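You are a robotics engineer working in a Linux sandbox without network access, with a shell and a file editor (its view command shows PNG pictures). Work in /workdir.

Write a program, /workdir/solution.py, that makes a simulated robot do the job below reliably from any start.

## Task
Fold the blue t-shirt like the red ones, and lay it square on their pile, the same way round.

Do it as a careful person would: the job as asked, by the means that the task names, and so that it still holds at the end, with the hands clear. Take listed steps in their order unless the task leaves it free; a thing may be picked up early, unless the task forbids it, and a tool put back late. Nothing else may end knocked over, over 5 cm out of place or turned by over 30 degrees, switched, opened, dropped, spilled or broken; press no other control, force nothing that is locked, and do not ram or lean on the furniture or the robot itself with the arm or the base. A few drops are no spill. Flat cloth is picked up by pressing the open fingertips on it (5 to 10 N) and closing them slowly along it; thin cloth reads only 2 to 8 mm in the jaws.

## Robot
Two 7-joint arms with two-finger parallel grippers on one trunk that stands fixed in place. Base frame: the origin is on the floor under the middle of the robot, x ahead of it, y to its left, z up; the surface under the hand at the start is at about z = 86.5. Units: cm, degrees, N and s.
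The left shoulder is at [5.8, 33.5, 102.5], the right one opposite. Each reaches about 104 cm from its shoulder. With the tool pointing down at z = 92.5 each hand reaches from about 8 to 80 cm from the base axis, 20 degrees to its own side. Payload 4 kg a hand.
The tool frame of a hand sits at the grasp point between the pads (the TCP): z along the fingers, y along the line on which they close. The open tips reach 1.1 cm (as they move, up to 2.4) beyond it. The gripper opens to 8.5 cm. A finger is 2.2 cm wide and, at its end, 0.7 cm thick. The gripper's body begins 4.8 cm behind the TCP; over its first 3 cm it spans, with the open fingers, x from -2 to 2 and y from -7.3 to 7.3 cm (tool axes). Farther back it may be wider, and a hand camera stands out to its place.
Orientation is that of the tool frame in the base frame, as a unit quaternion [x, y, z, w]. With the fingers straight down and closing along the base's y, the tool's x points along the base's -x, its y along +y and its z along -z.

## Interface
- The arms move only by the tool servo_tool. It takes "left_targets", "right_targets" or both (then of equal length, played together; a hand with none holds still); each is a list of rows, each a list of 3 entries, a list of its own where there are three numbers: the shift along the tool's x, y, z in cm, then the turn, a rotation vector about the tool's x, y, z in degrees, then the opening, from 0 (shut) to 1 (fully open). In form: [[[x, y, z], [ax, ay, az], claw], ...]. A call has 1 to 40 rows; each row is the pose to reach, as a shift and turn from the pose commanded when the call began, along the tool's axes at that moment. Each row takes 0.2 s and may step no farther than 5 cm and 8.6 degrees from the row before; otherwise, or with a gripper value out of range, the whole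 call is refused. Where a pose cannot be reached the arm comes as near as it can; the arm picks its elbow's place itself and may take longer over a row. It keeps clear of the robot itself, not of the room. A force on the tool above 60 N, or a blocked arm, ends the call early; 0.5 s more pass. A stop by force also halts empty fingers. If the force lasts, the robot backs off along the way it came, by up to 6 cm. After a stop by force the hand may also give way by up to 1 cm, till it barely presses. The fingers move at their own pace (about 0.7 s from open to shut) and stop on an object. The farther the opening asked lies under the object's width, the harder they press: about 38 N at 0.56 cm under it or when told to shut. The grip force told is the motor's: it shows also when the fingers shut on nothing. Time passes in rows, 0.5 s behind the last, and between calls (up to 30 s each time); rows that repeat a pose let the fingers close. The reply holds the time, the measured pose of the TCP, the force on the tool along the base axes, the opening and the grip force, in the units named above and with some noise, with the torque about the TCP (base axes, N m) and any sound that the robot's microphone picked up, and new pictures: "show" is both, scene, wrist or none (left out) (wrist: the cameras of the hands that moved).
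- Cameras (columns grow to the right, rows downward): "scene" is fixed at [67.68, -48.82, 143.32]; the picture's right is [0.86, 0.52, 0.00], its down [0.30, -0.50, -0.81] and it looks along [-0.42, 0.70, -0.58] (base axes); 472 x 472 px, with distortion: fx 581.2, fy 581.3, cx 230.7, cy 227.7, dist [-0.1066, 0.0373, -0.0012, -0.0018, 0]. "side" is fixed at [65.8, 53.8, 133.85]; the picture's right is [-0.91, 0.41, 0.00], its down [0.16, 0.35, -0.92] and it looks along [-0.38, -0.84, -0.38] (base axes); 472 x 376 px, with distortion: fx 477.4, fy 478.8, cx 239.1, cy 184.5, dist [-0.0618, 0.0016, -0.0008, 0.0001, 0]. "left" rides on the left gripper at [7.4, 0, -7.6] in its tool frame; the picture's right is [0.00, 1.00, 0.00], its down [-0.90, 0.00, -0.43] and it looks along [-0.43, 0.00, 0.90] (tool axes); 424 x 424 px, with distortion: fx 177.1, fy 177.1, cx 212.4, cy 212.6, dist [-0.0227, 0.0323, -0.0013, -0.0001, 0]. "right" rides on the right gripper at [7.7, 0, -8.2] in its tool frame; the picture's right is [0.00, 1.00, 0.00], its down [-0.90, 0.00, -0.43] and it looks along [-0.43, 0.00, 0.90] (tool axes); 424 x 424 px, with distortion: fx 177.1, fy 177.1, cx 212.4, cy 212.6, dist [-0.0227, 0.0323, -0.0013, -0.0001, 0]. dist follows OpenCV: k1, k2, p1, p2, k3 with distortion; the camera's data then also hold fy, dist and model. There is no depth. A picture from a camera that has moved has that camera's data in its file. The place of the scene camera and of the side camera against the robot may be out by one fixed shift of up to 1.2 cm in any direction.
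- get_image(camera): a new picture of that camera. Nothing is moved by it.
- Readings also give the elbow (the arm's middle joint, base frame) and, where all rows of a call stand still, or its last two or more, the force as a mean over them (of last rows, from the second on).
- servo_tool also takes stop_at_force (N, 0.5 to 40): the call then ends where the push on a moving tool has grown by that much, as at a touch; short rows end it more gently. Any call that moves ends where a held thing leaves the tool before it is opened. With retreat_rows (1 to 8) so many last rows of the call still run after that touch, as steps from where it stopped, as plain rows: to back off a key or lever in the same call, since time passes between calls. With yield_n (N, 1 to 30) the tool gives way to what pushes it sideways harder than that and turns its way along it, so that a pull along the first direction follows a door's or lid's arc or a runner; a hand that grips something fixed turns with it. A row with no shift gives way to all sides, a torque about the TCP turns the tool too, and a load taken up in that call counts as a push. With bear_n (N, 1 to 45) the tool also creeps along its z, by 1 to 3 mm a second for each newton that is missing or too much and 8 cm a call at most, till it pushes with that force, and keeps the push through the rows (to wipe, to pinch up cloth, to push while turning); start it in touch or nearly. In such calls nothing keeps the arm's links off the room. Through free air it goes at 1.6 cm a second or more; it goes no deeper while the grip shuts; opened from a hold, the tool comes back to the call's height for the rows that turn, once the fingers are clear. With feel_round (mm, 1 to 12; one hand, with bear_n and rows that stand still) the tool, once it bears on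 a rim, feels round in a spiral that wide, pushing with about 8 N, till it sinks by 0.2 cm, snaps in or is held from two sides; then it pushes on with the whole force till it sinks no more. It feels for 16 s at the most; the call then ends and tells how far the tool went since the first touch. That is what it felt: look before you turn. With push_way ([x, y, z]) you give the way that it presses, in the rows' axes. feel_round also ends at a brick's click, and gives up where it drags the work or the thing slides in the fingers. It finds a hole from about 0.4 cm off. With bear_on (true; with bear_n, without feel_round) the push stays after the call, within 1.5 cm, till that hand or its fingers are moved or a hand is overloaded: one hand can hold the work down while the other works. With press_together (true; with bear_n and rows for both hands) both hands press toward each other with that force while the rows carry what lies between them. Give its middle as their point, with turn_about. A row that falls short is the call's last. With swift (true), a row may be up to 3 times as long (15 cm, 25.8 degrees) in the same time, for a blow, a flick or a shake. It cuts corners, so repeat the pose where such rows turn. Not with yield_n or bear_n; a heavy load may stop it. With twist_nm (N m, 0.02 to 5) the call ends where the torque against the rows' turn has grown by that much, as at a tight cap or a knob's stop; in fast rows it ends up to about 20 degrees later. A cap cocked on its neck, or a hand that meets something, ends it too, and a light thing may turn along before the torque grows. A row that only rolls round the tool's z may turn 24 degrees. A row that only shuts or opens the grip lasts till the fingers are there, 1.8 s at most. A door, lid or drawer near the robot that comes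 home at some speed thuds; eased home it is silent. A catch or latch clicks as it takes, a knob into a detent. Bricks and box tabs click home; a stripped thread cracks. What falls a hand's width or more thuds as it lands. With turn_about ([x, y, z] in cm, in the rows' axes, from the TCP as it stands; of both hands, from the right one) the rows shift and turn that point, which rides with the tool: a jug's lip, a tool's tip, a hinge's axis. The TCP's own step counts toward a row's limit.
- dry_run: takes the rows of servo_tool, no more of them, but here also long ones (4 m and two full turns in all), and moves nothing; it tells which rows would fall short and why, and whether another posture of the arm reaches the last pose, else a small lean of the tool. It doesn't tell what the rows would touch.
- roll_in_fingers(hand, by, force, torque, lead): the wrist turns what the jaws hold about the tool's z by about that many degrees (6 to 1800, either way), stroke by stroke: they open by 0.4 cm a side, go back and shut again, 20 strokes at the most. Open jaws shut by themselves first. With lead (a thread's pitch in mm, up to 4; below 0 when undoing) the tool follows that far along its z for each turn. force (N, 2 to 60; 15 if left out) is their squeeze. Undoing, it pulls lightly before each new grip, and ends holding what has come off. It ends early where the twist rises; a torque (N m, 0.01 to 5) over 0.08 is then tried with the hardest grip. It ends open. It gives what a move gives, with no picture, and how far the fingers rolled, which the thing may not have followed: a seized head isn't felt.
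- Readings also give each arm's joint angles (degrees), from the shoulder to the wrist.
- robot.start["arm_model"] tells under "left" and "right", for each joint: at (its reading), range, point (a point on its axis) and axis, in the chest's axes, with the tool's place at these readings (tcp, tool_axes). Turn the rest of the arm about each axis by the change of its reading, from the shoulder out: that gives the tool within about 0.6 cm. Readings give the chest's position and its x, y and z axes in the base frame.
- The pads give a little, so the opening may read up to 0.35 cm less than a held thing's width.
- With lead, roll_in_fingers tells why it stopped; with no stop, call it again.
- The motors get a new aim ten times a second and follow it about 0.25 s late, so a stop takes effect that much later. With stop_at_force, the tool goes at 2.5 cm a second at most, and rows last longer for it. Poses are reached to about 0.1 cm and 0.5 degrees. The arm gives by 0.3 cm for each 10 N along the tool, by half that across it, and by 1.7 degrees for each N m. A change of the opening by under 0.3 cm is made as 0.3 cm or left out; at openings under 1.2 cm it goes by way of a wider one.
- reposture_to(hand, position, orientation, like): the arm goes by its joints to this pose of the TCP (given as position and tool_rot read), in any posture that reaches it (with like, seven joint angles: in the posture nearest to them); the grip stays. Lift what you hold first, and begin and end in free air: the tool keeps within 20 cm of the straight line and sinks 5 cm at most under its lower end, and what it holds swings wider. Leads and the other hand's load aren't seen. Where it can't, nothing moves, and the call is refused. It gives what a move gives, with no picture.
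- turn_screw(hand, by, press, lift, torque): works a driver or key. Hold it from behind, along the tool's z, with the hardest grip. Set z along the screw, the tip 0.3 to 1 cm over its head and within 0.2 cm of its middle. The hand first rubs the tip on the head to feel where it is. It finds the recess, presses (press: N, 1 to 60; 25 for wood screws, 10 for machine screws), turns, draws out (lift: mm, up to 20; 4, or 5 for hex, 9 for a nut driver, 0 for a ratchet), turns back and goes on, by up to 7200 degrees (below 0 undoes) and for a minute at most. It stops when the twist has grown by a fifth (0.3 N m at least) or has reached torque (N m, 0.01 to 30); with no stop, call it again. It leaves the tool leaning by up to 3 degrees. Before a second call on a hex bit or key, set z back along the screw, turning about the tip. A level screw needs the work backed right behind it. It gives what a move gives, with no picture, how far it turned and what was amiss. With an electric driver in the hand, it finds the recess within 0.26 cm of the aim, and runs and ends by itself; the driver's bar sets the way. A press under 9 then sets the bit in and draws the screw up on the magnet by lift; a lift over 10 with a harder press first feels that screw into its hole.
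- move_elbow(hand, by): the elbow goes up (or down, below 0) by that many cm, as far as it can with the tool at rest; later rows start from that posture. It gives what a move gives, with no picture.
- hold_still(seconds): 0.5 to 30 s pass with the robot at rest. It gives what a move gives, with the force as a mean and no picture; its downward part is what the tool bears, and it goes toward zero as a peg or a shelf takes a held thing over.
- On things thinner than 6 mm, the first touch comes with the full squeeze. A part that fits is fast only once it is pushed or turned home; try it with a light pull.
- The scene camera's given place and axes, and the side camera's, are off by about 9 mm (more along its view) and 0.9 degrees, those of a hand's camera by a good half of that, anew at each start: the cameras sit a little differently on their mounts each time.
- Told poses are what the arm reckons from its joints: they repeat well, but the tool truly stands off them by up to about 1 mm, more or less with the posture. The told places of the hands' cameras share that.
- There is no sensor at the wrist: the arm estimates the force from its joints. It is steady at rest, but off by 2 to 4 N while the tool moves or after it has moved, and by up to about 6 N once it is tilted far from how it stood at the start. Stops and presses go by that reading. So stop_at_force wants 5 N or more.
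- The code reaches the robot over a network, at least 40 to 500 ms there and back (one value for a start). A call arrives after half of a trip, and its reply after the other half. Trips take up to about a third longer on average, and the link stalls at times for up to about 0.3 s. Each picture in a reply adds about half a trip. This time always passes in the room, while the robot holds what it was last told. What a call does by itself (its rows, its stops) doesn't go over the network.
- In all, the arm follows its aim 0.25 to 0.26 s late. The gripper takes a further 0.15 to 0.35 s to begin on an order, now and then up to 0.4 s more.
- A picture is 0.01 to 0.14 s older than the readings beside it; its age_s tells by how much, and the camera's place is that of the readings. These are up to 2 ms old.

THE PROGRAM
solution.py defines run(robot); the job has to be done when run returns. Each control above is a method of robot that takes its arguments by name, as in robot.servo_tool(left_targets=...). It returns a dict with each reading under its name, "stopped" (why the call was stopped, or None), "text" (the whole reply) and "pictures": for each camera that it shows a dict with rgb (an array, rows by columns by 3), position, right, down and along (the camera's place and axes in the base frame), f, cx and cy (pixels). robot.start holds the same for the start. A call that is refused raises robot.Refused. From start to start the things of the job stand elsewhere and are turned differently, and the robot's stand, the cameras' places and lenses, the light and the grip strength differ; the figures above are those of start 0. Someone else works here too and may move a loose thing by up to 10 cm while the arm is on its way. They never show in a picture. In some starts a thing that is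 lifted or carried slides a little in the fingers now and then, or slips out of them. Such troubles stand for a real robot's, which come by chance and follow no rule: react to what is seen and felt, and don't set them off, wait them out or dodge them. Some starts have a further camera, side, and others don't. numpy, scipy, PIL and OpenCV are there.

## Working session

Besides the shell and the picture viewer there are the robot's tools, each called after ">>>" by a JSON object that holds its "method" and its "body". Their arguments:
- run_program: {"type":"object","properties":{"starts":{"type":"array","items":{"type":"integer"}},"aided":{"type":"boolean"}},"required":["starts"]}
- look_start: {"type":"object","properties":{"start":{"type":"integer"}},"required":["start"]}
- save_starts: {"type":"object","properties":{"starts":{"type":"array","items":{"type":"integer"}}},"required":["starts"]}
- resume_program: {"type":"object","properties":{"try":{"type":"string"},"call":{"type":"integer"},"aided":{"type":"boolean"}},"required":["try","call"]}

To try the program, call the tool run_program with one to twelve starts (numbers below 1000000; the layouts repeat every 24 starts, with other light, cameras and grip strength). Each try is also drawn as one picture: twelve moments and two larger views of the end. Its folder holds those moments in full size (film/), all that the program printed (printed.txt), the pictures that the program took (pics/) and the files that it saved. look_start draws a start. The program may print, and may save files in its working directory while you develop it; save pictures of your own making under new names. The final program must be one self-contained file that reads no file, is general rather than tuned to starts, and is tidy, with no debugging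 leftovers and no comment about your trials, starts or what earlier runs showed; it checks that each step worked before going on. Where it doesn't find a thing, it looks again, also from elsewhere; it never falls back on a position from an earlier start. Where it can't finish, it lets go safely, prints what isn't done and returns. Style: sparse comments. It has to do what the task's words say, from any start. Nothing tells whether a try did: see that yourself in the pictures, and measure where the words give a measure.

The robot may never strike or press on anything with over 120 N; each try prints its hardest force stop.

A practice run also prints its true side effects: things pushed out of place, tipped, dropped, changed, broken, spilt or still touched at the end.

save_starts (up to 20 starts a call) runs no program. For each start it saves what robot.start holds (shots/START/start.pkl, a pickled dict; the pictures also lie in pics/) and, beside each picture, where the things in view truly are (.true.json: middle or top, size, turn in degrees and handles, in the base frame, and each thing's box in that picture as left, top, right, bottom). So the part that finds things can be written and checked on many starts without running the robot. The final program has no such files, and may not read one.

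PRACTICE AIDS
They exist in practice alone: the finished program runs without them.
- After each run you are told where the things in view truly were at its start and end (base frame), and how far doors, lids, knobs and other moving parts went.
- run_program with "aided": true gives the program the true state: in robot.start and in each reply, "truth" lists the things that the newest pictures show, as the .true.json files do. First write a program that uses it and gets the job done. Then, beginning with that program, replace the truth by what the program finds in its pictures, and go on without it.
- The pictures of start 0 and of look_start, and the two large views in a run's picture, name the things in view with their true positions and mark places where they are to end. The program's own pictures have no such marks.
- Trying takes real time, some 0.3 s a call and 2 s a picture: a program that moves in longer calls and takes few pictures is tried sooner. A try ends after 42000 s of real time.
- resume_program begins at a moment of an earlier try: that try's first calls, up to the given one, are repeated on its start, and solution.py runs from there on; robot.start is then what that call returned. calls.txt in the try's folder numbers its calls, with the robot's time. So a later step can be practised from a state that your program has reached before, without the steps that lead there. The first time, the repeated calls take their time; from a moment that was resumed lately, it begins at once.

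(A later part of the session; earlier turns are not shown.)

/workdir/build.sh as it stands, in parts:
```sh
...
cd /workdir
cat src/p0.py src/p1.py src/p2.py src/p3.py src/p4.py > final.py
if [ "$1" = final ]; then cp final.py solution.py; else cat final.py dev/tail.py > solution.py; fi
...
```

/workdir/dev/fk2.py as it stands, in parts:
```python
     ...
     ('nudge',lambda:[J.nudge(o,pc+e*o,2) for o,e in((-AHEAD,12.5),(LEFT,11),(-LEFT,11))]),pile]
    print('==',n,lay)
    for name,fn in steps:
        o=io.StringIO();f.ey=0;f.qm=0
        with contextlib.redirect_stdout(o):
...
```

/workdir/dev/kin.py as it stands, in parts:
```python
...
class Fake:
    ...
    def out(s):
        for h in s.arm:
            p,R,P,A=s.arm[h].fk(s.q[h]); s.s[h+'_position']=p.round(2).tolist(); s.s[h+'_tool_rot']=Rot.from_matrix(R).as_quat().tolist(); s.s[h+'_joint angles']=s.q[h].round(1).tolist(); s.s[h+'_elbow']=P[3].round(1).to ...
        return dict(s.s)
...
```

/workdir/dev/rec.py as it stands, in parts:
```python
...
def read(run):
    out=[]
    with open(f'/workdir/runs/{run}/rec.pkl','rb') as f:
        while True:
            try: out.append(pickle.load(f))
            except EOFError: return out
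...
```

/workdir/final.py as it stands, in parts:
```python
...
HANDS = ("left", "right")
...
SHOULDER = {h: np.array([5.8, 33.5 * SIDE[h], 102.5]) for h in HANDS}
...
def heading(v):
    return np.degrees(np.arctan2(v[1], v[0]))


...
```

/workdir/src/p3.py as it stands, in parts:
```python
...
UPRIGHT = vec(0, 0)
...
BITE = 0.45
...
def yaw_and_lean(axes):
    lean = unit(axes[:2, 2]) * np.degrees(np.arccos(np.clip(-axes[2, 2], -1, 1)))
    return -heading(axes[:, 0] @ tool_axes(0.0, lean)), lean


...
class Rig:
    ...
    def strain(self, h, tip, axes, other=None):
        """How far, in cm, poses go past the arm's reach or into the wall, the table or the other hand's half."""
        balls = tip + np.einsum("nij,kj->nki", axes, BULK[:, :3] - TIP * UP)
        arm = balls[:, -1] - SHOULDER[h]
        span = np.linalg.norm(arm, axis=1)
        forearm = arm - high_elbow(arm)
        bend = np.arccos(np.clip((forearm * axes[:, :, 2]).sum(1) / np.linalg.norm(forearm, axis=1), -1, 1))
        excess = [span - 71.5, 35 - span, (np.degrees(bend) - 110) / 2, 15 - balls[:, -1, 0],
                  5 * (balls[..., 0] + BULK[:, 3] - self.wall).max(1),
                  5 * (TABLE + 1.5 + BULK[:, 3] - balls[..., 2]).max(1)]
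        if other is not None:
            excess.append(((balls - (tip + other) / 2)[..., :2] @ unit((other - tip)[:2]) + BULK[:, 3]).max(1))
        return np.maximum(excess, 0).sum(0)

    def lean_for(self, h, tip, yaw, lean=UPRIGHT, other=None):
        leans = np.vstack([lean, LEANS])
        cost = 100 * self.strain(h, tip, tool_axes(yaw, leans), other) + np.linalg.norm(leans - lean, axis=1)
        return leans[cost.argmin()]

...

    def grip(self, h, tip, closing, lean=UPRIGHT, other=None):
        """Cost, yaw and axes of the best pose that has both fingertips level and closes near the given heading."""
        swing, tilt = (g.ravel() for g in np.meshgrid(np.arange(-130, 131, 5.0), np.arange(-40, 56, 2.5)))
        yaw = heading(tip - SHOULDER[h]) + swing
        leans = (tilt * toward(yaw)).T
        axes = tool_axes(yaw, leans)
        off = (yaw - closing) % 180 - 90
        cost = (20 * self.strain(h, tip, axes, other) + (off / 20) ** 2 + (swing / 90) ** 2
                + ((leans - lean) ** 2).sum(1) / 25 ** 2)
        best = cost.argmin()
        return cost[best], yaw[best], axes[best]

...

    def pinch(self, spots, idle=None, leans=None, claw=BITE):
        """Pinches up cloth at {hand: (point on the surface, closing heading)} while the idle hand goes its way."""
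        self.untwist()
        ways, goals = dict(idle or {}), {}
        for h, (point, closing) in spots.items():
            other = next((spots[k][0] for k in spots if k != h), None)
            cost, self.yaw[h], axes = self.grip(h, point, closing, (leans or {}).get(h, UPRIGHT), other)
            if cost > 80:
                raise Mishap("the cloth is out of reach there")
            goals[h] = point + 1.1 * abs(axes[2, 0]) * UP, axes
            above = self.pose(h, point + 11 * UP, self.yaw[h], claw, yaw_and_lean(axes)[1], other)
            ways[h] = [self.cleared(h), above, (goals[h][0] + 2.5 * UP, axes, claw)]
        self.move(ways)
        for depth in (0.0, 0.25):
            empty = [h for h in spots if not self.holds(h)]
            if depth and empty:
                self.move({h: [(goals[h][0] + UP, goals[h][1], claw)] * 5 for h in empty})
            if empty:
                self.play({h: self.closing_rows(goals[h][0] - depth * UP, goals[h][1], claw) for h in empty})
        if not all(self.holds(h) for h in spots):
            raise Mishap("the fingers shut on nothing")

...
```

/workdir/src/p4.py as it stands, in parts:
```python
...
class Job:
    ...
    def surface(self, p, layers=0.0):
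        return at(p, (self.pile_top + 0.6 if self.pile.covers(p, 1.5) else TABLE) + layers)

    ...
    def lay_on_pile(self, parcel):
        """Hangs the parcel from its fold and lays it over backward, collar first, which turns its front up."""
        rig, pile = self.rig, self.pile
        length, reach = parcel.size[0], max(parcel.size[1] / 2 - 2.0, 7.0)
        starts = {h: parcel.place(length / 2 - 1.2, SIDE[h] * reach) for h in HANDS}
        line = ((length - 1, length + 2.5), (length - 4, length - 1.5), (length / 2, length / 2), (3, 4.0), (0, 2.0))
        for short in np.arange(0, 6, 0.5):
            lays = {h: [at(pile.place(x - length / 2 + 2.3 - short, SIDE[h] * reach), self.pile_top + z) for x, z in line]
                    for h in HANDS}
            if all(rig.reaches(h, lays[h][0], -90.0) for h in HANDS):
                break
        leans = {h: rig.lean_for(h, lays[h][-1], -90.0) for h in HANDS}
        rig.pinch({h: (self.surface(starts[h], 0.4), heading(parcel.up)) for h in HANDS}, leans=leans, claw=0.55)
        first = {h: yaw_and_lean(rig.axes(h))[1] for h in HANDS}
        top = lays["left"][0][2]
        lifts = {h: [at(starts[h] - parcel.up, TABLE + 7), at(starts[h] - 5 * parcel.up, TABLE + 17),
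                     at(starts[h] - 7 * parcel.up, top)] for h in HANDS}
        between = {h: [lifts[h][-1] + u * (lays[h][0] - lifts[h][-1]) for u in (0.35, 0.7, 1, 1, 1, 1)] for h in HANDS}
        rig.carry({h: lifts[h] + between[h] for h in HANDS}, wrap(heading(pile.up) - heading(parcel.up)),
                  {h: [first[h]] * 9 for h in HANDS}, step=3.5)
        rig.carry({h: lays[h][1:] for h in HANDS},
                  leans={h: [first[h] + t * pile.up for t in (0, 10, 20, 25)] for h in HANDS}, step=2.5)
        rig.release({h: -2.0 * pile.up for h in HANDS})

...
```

```bash
cd /workdir; (V=stack python3 dev/fk2.py 6 > tmp/k1.txt 2>&1 & V=stack python3 dev/fk2.py 1 > tmp/k2.txt 2>&1; wait); grep -h "^ \|   \[" tmp/k1.txt tmp/k2.txt | cut -c1-260 | sed 's/.*pile    //'
```

```text
   reposture right 0.01 [-38.  19.  -4.  68.   4.  97.  34.]
   [57] t234.7 n14 gap 22 l err 0.0 q[12, 27, -17, 111, -45, 31, 94] elb[25, 30, 140] r err 0.0 q[-16, 23, -32, 110, -7, 45, 79] elb[22, -38, 141]
   [58] t238.0 n12 gap 22 l err 0.0 q[11, 30, -19, 113, -48, 27, 98] elb[27, 30, 139] r err 0.0 q[-14, 26, -31, 112, -6, 41, 79] elb[23, -38, 140]
   [59] t244.7 n29 gap 22 l err 0.0 q[53, 58, -15, 30, -14, 31, 38] elb[28, 5, 125] r err 0.0 q[-56, 42, -18, 32, -14, 108, 126] elb[22, -57, 134]
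   [60] t248.4 n14 gap 14 l err 0.0 q[87, 61, 21, 43, 7, 38, -4] elb[9, -4, 122] r err 0.0 q[-87, 32, -20, 96, -22, 66, 168] elb[6, -55, 138]
   [61] t251.1 n9 gap 12 l err 0.0 q[88, 55, 21, 36, 7, 48, -2] elb[8, -2, 126] r err 0.0 q[-90, 23, -20, 84, -22, 85, 163] elb[5, -50, 141]
   [57] t221.1 n15 gap 17 l err 0.0 q[4, 19, 14, 110, -6, 52, -73] elb[20, 33, 142] r err 0.0 q[38, 48, -25, 64, 10, 57, 33] elb[31, -14, 131]
   [58] t224.4 n12 gap 17 l err 0.0 q[3, 22, 14, 112, -7, 48, -72] elb[22, 33, 142] r err 0.0 q[38, 49, -25, 65, 10, 54, 33] elb[31, -14, 130]
   [59] t230.5 n26 gap 17 l err 0.0 q[36, 38, 0, 33, -2, 107, -123] elb[27, 18, 136] r err 0.0 q[-8, 21, -27, 66, -7, 90, 74] elb[21, -36, 142]
   [60] t234.2 n14 gap 17 l err 0.0 q[89, 18, 23, 114, 24, 43, -170] elb[7, 20, 142] r err 0.0 q[-14, 7, -30, 124, -18, 49, 87] elb[11, -35, 144]
   [61] t236.9 n9 gap 18 l err 0.0 q[94, 8, 24, 100, 22, 65, -165] elb[6, 27, 144] r err 0.0 q[-18, -6, -28, 110, -21, 75, 86] elb[2, -32, 144]
```

```bash
cd /workdir; python3 - <<'E'
p='src/p3.py';s=open(p).read()
s=s.replace("15 - balls[:, -1, 0]","19 - balls[:, -1, 0]")
s=s.replace('''    def grip(self, h, tip, closing, lean=UPRIGHT, other=None):
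        """Cost, yaw and axes of the best pose that has both fingertips level and closes near the given heading."""
''','''    def grip(self, h, tip, closing, other=None, bound=None):
        """Cost, yaw and axes of the best pose that has both fingertips level and closes near the given heading.

        If the hand is bound for a far place, it already leans and turns as it will have to there."""
''')
s=s.replace('''        cost = (20 * self.strain(h, tip, axes, other) + (off / 20) ** 2 + (swing / 90) ** 2
                + ((leans - lean) ** 2).sum(1) / 25 ** 2)
''','''        cost = 20 * self.strain(h, tip, axes, other) + (off / 20) ** 2 + (swing / 90) ** 2
        if bound is not None:
            leans -= self.lean_for(h, bound, -90.0)
            cost += ((yaw - heading(bound - SHOULDER[h])) / 75) ** 4 + (off / 10) ** 2
        cost += (leans ** 2).sum(1) / 25 ** 2
''')
s=s.replace("def pinch(self, spots, idle=None, leans=None, claw=BITE):","def pinch(self, spots, idle=None, bound=None, claw=BITE):")
s=s.replace("self.grip(h, point, closing, (leans or {}).get(h, UPRIGHT), other)","self.grip(h, point, closing, other, bound and bound[h])")
open(p,'w').write(s)
p='src/p4.py';s=open(p).read()
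s=s.replace("""        leans = {h: rig.lean_for(h, lays[h][-1], -90.0) for h in HANDS}
        rig.pinch({h: (self.surface(starts[h], 0.4), heading(parcel.up)) for h in HANDS}, leans=leans, claw=0.55)
""","""        rig.pinch({h: (self.surface(starts[h], 0.4), heading(parcel.up)) for h in HANDS},
                  bound={h: lays[h][-1] for h in HANDS}, claw=0.55)
""")
open(p,'w').write(s)
p='dev/fk2.py';s=open(p).read()
s=s.replace("    print('==',n,lay)\n","    print('==',n,lay)\n    if os.environ.get('FROM'): steps=steps[:1]+[look]+steps[[a for a,_ in steps].index(os.environ['FROM']):]\n")
open(p,'w').write(s)
p='dev/kin.py';s=open(p).read()
s=s.replace("""elb{np.round(s.s[h+'_elbow']).astype(int).tolist()}\"""","""tip{np.round(s.s[h+'_position']).astype(int).tolist()} {yl(s.s[h+'_tool_rot'])}\"""")
s=s.replace("class Refused","""def yl(q):
    import solution as S
    y,l=S.yaw_and_lean(Rot.from_quat(q).as_matrix()); return f'yaw{y:.0f} lean{l.round().astype(int).tolist()}'
class Refused""",1)
open(p,'w').write(s)
E
./build.sh; (FROM=hem V=stack python3 dev/fk2.py 6 0 2 > tmp/k1.txt 2>&1 & FROM=hem V=stack python3 dev/fk2.py 1 15 10 > tmp/k2.txt 2>&1; wait); cat tmp/k1.txt tmp/k2.txt | grep -v "n12 gap\|^$\|reposture" | cut -c1-260 | sed 's/.*pile    //; s/err 0.0 //g; s/, /,/g'
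```

```text
== 6 (25,23,40.2)
   [9] t38.5 n15 gap 20 l q[14,28,-13,109,-45,36,99] tip[44,-1,92] yaw-88 lean[1,-35] r q[15,23,-10,104,5,54,-114] tip[44,-17,92] yaw-87 lean[0,0]
   [11] t48.5 n29 gap 20 l q[54,58,-10,30,-19,31,45] tip[51,-49,113] yaw-88 lean[17,-62] r q[-34,37,11,35,-9,106,-47] tip[51,-66,115] yaw-87 lean[2,0]
   [12] t52.2 n14 gap 13 l q[85,61,21,42,0,39,7] tip[32,-50,94] yaw-88 lean[25,-35] r q[-62,16,7,113,-32,47,3] tip[32,-66,94] yaw-87 lean[22,0]
   [13] t54.9 n9 gap 12 l q[82,53,15,37,-3,47,12] tip[30,-50,106] yaw-88 lean[20,-40] r q[-60,8,10,99,-22,68,-10] tip[30,-66,106] yaw-87 lean[20,0]
stack[gap12 R] pile[gap14] nudge[R] pile  t 86.4
== 0 (35,23,60.5)
   [9] t38.3 n15 gap 21 l q[6,38,-15,95,-49,43,106] tip[54,-1,92] yaw-87 lean[2,-42] r q[23,33,9,85,-6,62,-100] tip[54,-17,92] yaw-87 lean[0,0]
   [11] t48.5 n30 gap 21 l q[43,77,-55,29,-5,-12,87] tip[65,-49,112] yaw-87 lean[50,-77] r q[-30,43,14,28,-20,92,-52] tip[65,-66,115] yaw-87 lean[20,-2]
   [12] t52.2 n14 gap 21 l q[74,65,25,39,-22,28,29] tip[46,-50,94] yaw-87 lean[27,-42] r q[-47,25,6,101,-33,43,-13] tip[46,-66,94] yaw-87 lean[25,0]
   [13] t54.9 n9 gap 21 l q[75,58,27,35,-22,38,27] tip[44,-50,106] yaw-87 lean[28,-45] r q[-46,16,9,90,-26,62,-22] tip[44,-66,106] yaw-87 lean[25,0]
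stack[R] pile[q3=65] nudge[err1.1 q3=64 R] pile  t 86.4
== 2 (40,28,54.9)
   [9] t38.1 n15 gap 20 l q[6,42,-10,80,-34,55,96] tip[59,4,92] yaw-90 lean[0,-35] r q[27,41,12,70,-8,69,-104] tip[59,-12,92] yaw-88 lean[0,0]
   [11] t48.1 n29 gap 20 l q[44,61,-15,33,-31,17,72] tip[65,-44,113] yaw-90 lean[32,-67] r q[-24,42,15,28,-16,96,-58] tip[65,-61,115] yaw-88 lean[15,-2]
   [12] t51.8 n14 gap 20 l q[72,60,20,44,-14,35,30] tip[46,-45,94] yaw-90 lean[25,-35] r q[-42,20,6,109,-34,39,-16] tip[46,-61,94] yaw-88 lean[25,0]
   [13] t54.5 n9 gap 20 l q[73,54,21,37,-13,46,28] tip[44,-45,106] yaw-90 lean[25,-38] r q[-41,10,10,97,-25,58,-27] tip[44,-61,106] yaw-88 lean[25,0]
stack[R] pile nudge[R] pile  t 85.8
== 1 (25,73,39.5)
   [9] t42.1 n15 gap 20 l q[-15,23,8,106,-22,60,125] tip[44,38,92] yaw-89 lean[0,-17] r q[39,47,-23,64,7,57,34] tip[44,22,92] yaw91 lean[0,17]
   [11] t51.5 n26 gap 20 l q[25,28,-8,53,-11,89,57] tip[51,-1,115] yaw-89 lean[0,-17] r q[-6,21,-23,66,-9,90,75] tip[51,-17,115] yaw91 lean[0,17]
   [12] t55.2 n14 gap 20 l q[52,9,-6,124,15,23,19] tip[31,-1,94] yaw-89 lean[18,-17] r q[-11,7,-26,124,-19,49,88] tip[32,-17,94] yaw91 lean[-3,18]
   [13] t57.9 n9 gap 20 l q[52,-2,-8,110,8,48,25] tip[29,-1,106] yaw-89 lean[17,-18] r q[-14,-6,-25,111,-21,75,85] tip[30,-17,106] yaw91 lean[-2,18]
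stack[R] pile[q3=68] nudge[R] pile  t 88.4
== 15 (25,43,39.4)
   [9] t37.5 n15 gap 17 l q[19,23,-4,105,-20,46,80] tip[44,8,92] yaw-89 lean[0,-17] r q[31,28,-4,95,2,57,-122] tip[44,-7,92] yaw-86 lean[0,0]
   [11] t46.9 n26 gap 17 l q[49,45,-5,32,-6,70,37] tip[50,-30,114] yaw-89 lean[12,-32] r q[-9,21,14,61,-5,98,-65] tip[51,-46,115] yaw-86 lean[0,0]
   [12] t50.6 n14 gap 17 l q[82,40,12,77,14,39,5] tip[31,-31,94] yaw-89 lean[23,-20] r q[-23,4,23,125,-20,53,-28] tip[31,-47,94] yaw-86 lean[10,10]
   [13] t53.3 n9 gap 18 l q[78,34,6,61,9,60,13] tip[29,-31,106] yaw-89 lean[18,-20] r q[-22,-7,22,111,-12,76,-39] tip[29,-47,106] yaw-86 lean[10,10]
stack[R] pile nudge[R] pile  t 87.0
== 10 (30,78,47)
   [9] t42.5 n15 gap 20 l q[-24,30,1,94,-18,65,122] tip[49,43,92] yaw-88 lean[1,-17] r q[43,59,-22,40,9,69,35] tip[49,27,92] yaw90 lean[0,17]
   [11] t51.9 n26 gap 20 l q[18,37,-8,39,-11,97,63] tip[58,4,115] yaw-88 lean[1,-17] r q[2,35,-27,45,-1,96,66] tip[58,-12,115] yaw90 lean[0,17]
   [12] t55.6 n14 gap 20 l q[28,11,-11,124,-8,20,57] tip[39,4,94] yaw-88 lean[18,-20] r q[-6,10,-33,124,-10,29,71] tip[39,-12,94] yaw90 lean[12,18]
   [13] t58.3 n9 gap 20 l q[30,-2,-10,111,-6,44,52] tip[37,4,106] yaw-88 lean[18,-20] r q[-11,-4,-33,111,-16,55,74] tip[37,-12,106] yaw90 lean[13,18]
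stack[R] pile nudge[R] pile  t 88.8
```

>>> {"method": "run_program", "body": {"starts": [72,30,26,25], "aided": true}}

```text
start 72: the program ran to its end; ended at 237 s after 55 calls; force stops 0; side effects: none; picture: runs/013_start72/film.png
truly, at the start (base frame, cm): small blue t-shirt middle [54.0, -6.5, 90.0], its own corners (two of the hem, then the upper outer ends) [[58.6, -6.8, 86.8], [54.7, -5.4, 86.6], [50.9, 1.5, 86.6], [54.0, -16.9, 86.6]], the middle of its top edge [48.5, -6.9, 87.1], 21% lying open; top left linen drawer middle [51.8, -12.5, 69.2], slid to 0.0 (shut 0.0, open 32.8)
truly, at the end (base frame, cm): small blue t-shirt middle [65.9, -9.1, 87.1], its own corners (two of the hem, then the upper outer ends) [[47.0, 2.7, 86.7], [46.8, -22.4, 87.3], [74.6, -32.0, 87.7], [73.2, 13.3, 88.0]], the middle of its top edge [79.1, -10.2, 88.2], 85% lying open; folded red t-shirt middle [61.7, -58.1, 87.5], turned -89.0 degrees
truly, parts that move: top left linen drawer slides from 0 (shut) to 328 (open) mm: 0 at the start, 0 to 0 on the way, 0 at the end
{'hem_close': 90.0, 'hem_line': 0.7}
  31.1 s  mat 34.9 to 80.8, left 23.0; pile [ 60.4 -58.6] size [21.2 18. ] top 90.1 at 2.9
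  36.2 s  area 258, hem error 423, top error 692, face down, collar at 0 degrees
  36.2 s  hanging it from a corner
  57.3 s  area 531, hem error 268, top error 610, face down, collar at 37 degrees
  57.3 s  laying it out by its ends
  79.2 s  area 1238, hem error 56, top error 199, face up, collar at -4 degrees
  79.2 s  laying it out by its hem
 100.3 s  area 1193, hem error 33, top error 216, face down, collar at -179 degrees
 100.3 s  laying it out by its shoulders
 122.8 s  area 1403, hem error 45, top error 71, face up, collar at -0 degrees
 122.8 s  laying it out by its hem
 143.9 s  area 1146, hem error 43, top error 237, face down, collar at 180 degrees
 143.9 s  laying it out by its shoulders
 167.8 s  area 1059, hem error 95, top error 326, face up, collar at 3 degrees
 167.8 s  laying it out by its hem
 190.1 s  area 1033, hem error 65, top error 314, face down, collar at 179 degrees
 190.1 s  laying it out by its hem
 216.1 s  area 1184, hem error 49, top error 219, face down, collar at -178 degrees
 216.1 s  laying it out by its shoulders
Not done: the blue t-shirt is not folded on the pile; the blue t-shirt would not lie open.

start 30: the program ran to its end; ended at 232 s after 56 calls; force stops 0; side effects: none; picture: runs/013_start30/film.png
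truly, at the start (base frame, cm): small blue t-shirt middle [42.4, -5.9, 90.0], its own corners (two of the hem, then the upper outer ends) [[46.8, -7.2, 86.8], [43.3, -5.0, 86.6], [41.0, 2.5, 86.6], [40.2, -16.1, 86.6]], the middle of its top edge [36.9, -5.1, 87.1], 21% lying open; top left linen drawer middle [41.8, -12.5, 69.2], slid to 0.0 (shut 0.0, open 32.8)
truly, at the end (base frame, cm): small blue t-shirt middle [63.0, -13.6, 87.0], its own corners (two of the hem, then the upper outer ends) [[41.1, -1.1, 86.9], [45.4, -29.2, 86.7], [68.4, -31.2, 88.6], [71.5, 11.6, 86.7]], the middle of its top edge [77.7, -11.9, 84.9], 80% lying open; folded red t-shirt middle [41.3, -57.8, 87.5], turned -90.0 degrees; folded red t-shirt middle [40.3, -58.3, 89.6], turned -88.0 degrees
truly, parts that move: top left linen drawer slides from 0 (shut) to 328 (open) mm: 0 at the start, 0 to 0 on the way, 0 at the end
{'hem_close': 45.0, 'hem_line': 0.7}
  30.2 s  mat 25.1 to 70.8, left 22.7; pile [ 40.2 -58.2] size [21.5 18. ] top 90.1 at 2.2
  35.2 s  area 265, hem error 437, top error 692, face down, collar at -0 degrees
  35.2 s  hanging it from a corner
  60.4 s  area 451, hem error 310, top error 646, face down, collar at 153 degrees
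  60.4 s  laying it out by its ends
  84.4 s  area 989, hem error 108, top error 325, face down, collar at 71 degrees
  84.4 s  laying it out by its sleeves
 110.1 s  area 934, hem error 167, top error 436, face up, collar at 5 degrees
 110.1 s  laying it out by its sleeves
 134.2 s  area 1042, hem error 80, top error 406, face up, collar at -0 degrees
 134.2 s  laying it out by its sleeves
 160.1 s  area 1084, hem error 59, top error 360, face up, collar at 2 degrees
 160.1 s  laying it out by its hem
 184.6 s  area 1262, hem error 45, top error 123, face down, collar at -173 degrees
 184.6 s  laying it out by its shoulders
 210.3 s  area 1101, hem error 105, top error 281, face up, collar at 4 degrees
 210.3 s  laying it out by its sleeves
Not done: the blue t-shirt is not folded on the pile; the blue t-shirt would not lie open.

start 26: the program ran to its end; ended at 244 s after 56 calls; force stops 0; side effects: none; picture: runs/013_start26/film.png
truly, at the start (base frame, cm): small blue t-shirt middle [59.3, 6.6, 90.0], its own corners (two of the hem, then the upper outer ends) [[63.9, 7.3, 86.8], [59.8, 7.8, 86.6], [54.4, 13.6, 86.6], [61.8, -3.6, 86.6]], the middle of its top edge [54.1, 4.9, 87.1], 21% lying open
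truly, at the end (base frame, cm): small blue t-shirt middle [73.5, -7.3, 87.0], its own corners (two of the hem, then the upper outer ends) [[54.4, 8.6, 86.7], [54.1, -23.1, 86.7], [82.0, -28.5, 87.1], [84.4, 16.7, 87.2]], the middle of its top edge [75.1, -7.2, 87.2], 73% lying open; folded red t-shirt middle [55.5, -53.6, 87.5], turned -91.0 degrees; folded red t-shirt middle [54.5, -54.0, 89.6], turned -89.0 degrees
truly, parts that move: top left linen drawer slides from 0 (shut) to 328 (open) mm: 0 at the start, 0 to 0 on the way, 0 at the end; upper left linen drawer slides from 0 (shut) to 328 (open) mm: 0 at the start, 0 to 0 on the way, 0 at the end
{'hem_close': 45.0, 'hem_line': 1.4}
  30.0 s  mat 39.9 to 85.7, left 27.7; pile [ 54.2 -53.8] size [21.3 18.1] top 89.9 at 0.0
  34.6 s  area 250, hem error 456, top error 685, face down, collar at 37 degrees
  34.6 s  hanging it from a corner
  56.0 s  area 493, hem error 302, top error 604, face down, collar at 36 degrees
  56.0 s  laying it out by its ends
  76.5 s  area 1055, hem error 130, top error 325, face down, collar at 67 degrees
  76.5 s  laying it out by its sleeves
 100.7 s  area 1008, hem error 96, top error 421, face up, collar at 8 degrees
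 100.7 s  laying it out by its sleeves
 127.0 s  area 1008, hem error 91, top error 422, face up, collar at 2 degrees
 127.0 s  laying it out by its sleeves
 151.2 s  area 1061, hem error 57, top error 395, face up, collar at 1 degrees
 151.2 s  laying it out by its sleeves
 176.2 s  area 1069, hem error 43, top error 403, face up, collar at 0 degrees
 176.2 s  laying it out by its sleeves
 199.6 s  area 1065, hem error 50, top error 393, face up, collar at 2 degrees
 199.6 s  laying it out by its sleeves
 222.9 s  area 1068, hem error 57, top error 386, face up, collar at 2 degrees
 222.9 s  laying it out by its sleeves
Not done: the blue t-shirt is not folded on the pile; the blue t-shirt would not lie open.

start 25: the program ran to its end; ended at 238 s after 50 calls; force stops 0; side effects: none; picture: runs/013_start25/film.png
truly, at the start (base frame, cm): small blue t-shirt middle [47.8, 44.2, 90.0], its own corners (two of the hem, then the upper outer ends) [[52.4, 44.3, 86.8], [48.4, 45.3, 86.6], [43.9, 51.8, 86.6], [48.8, 33.7, 86.6]], the middle of its top edge [42.3, 43.2, 87.1], 21% lying open; folded red t-shirt middle [39.5, -9.0, 89.6], turned -89.0 degrees; folded red t-shirt middle [40.5, -8.5, 87.5], turned -91.0 degrees
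truly, at the end (base frame, cm): small blue t-shirt middle [61.4, 28.0, 87.1], its own corners (two of the hem, then the upper outer ends) [[41.7, 45.1, 86.7], [41.8, 14.8, 86.8], [70.4, 5.7, 88.0], [74.8, 48.8, 87.1]], the middle of its top edge [61.9, 26.7, 87.3], 71% lying open; folded red t-shirt middle [39.5, -9.0, 89.6], turned -89.0 degrees; folded red t-shirt middle [40.5, -8.5, 87.5], turned -91.0 degrees
truly, parts that move: iron heat dial turns from 0 (shut) to 270 (open) degrees: 0 at the start, 0 to 0 on the way, 0 at the end
{'hem_close': 90.0, 'hem_line': 0.7}
  33.2 s  mat 25.0 to 70.9, left 72.8; pile [39.4 -9. ] size [21.5 18.1] top 89.8 at 0.0
  37.3 s  area 292, hem error 415, top error 689, face down, collar at 45 degrees
  37.3 s  hanging it from a corner
  63.8 s  area 548, hem error 269, top error 576, face down, collar at 139 degrees
  63.8 s  laying it out by its ends
  85.2 s  area 1048, hem error 131, top error 313, face down, collar at 69 degrees
  85.2 s  laying it out by its sleeves
 111.5 s  area 1027, hem error 96, top error 421, face up, collar at 7 degrees
 111.5 s  laying it out by its sleeves
 134.8 s  area 1038, hem error 87, top error 393, face up, collar at 5 degrees
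 134.8 s  laying it out by its sleeves
 159.7 s  area 1074, hem error 38, top error 402, face up, collar at 2 degrees
 159.7 s  laying it out by its sleeves
 185.3 s  area 1071, hem error 36, top error 401, face up, collar at 0 degrees
 185.3 s  laying it out by its sleeves
 211.0 s  area 1074, hem error 43, top error 387, face up, collar at -2 degrees
 211.0 s  laying it out by its sleeves
Not done: the blue t-shirt is not folded on the pile; the blue t-shirt would not lie open.
```

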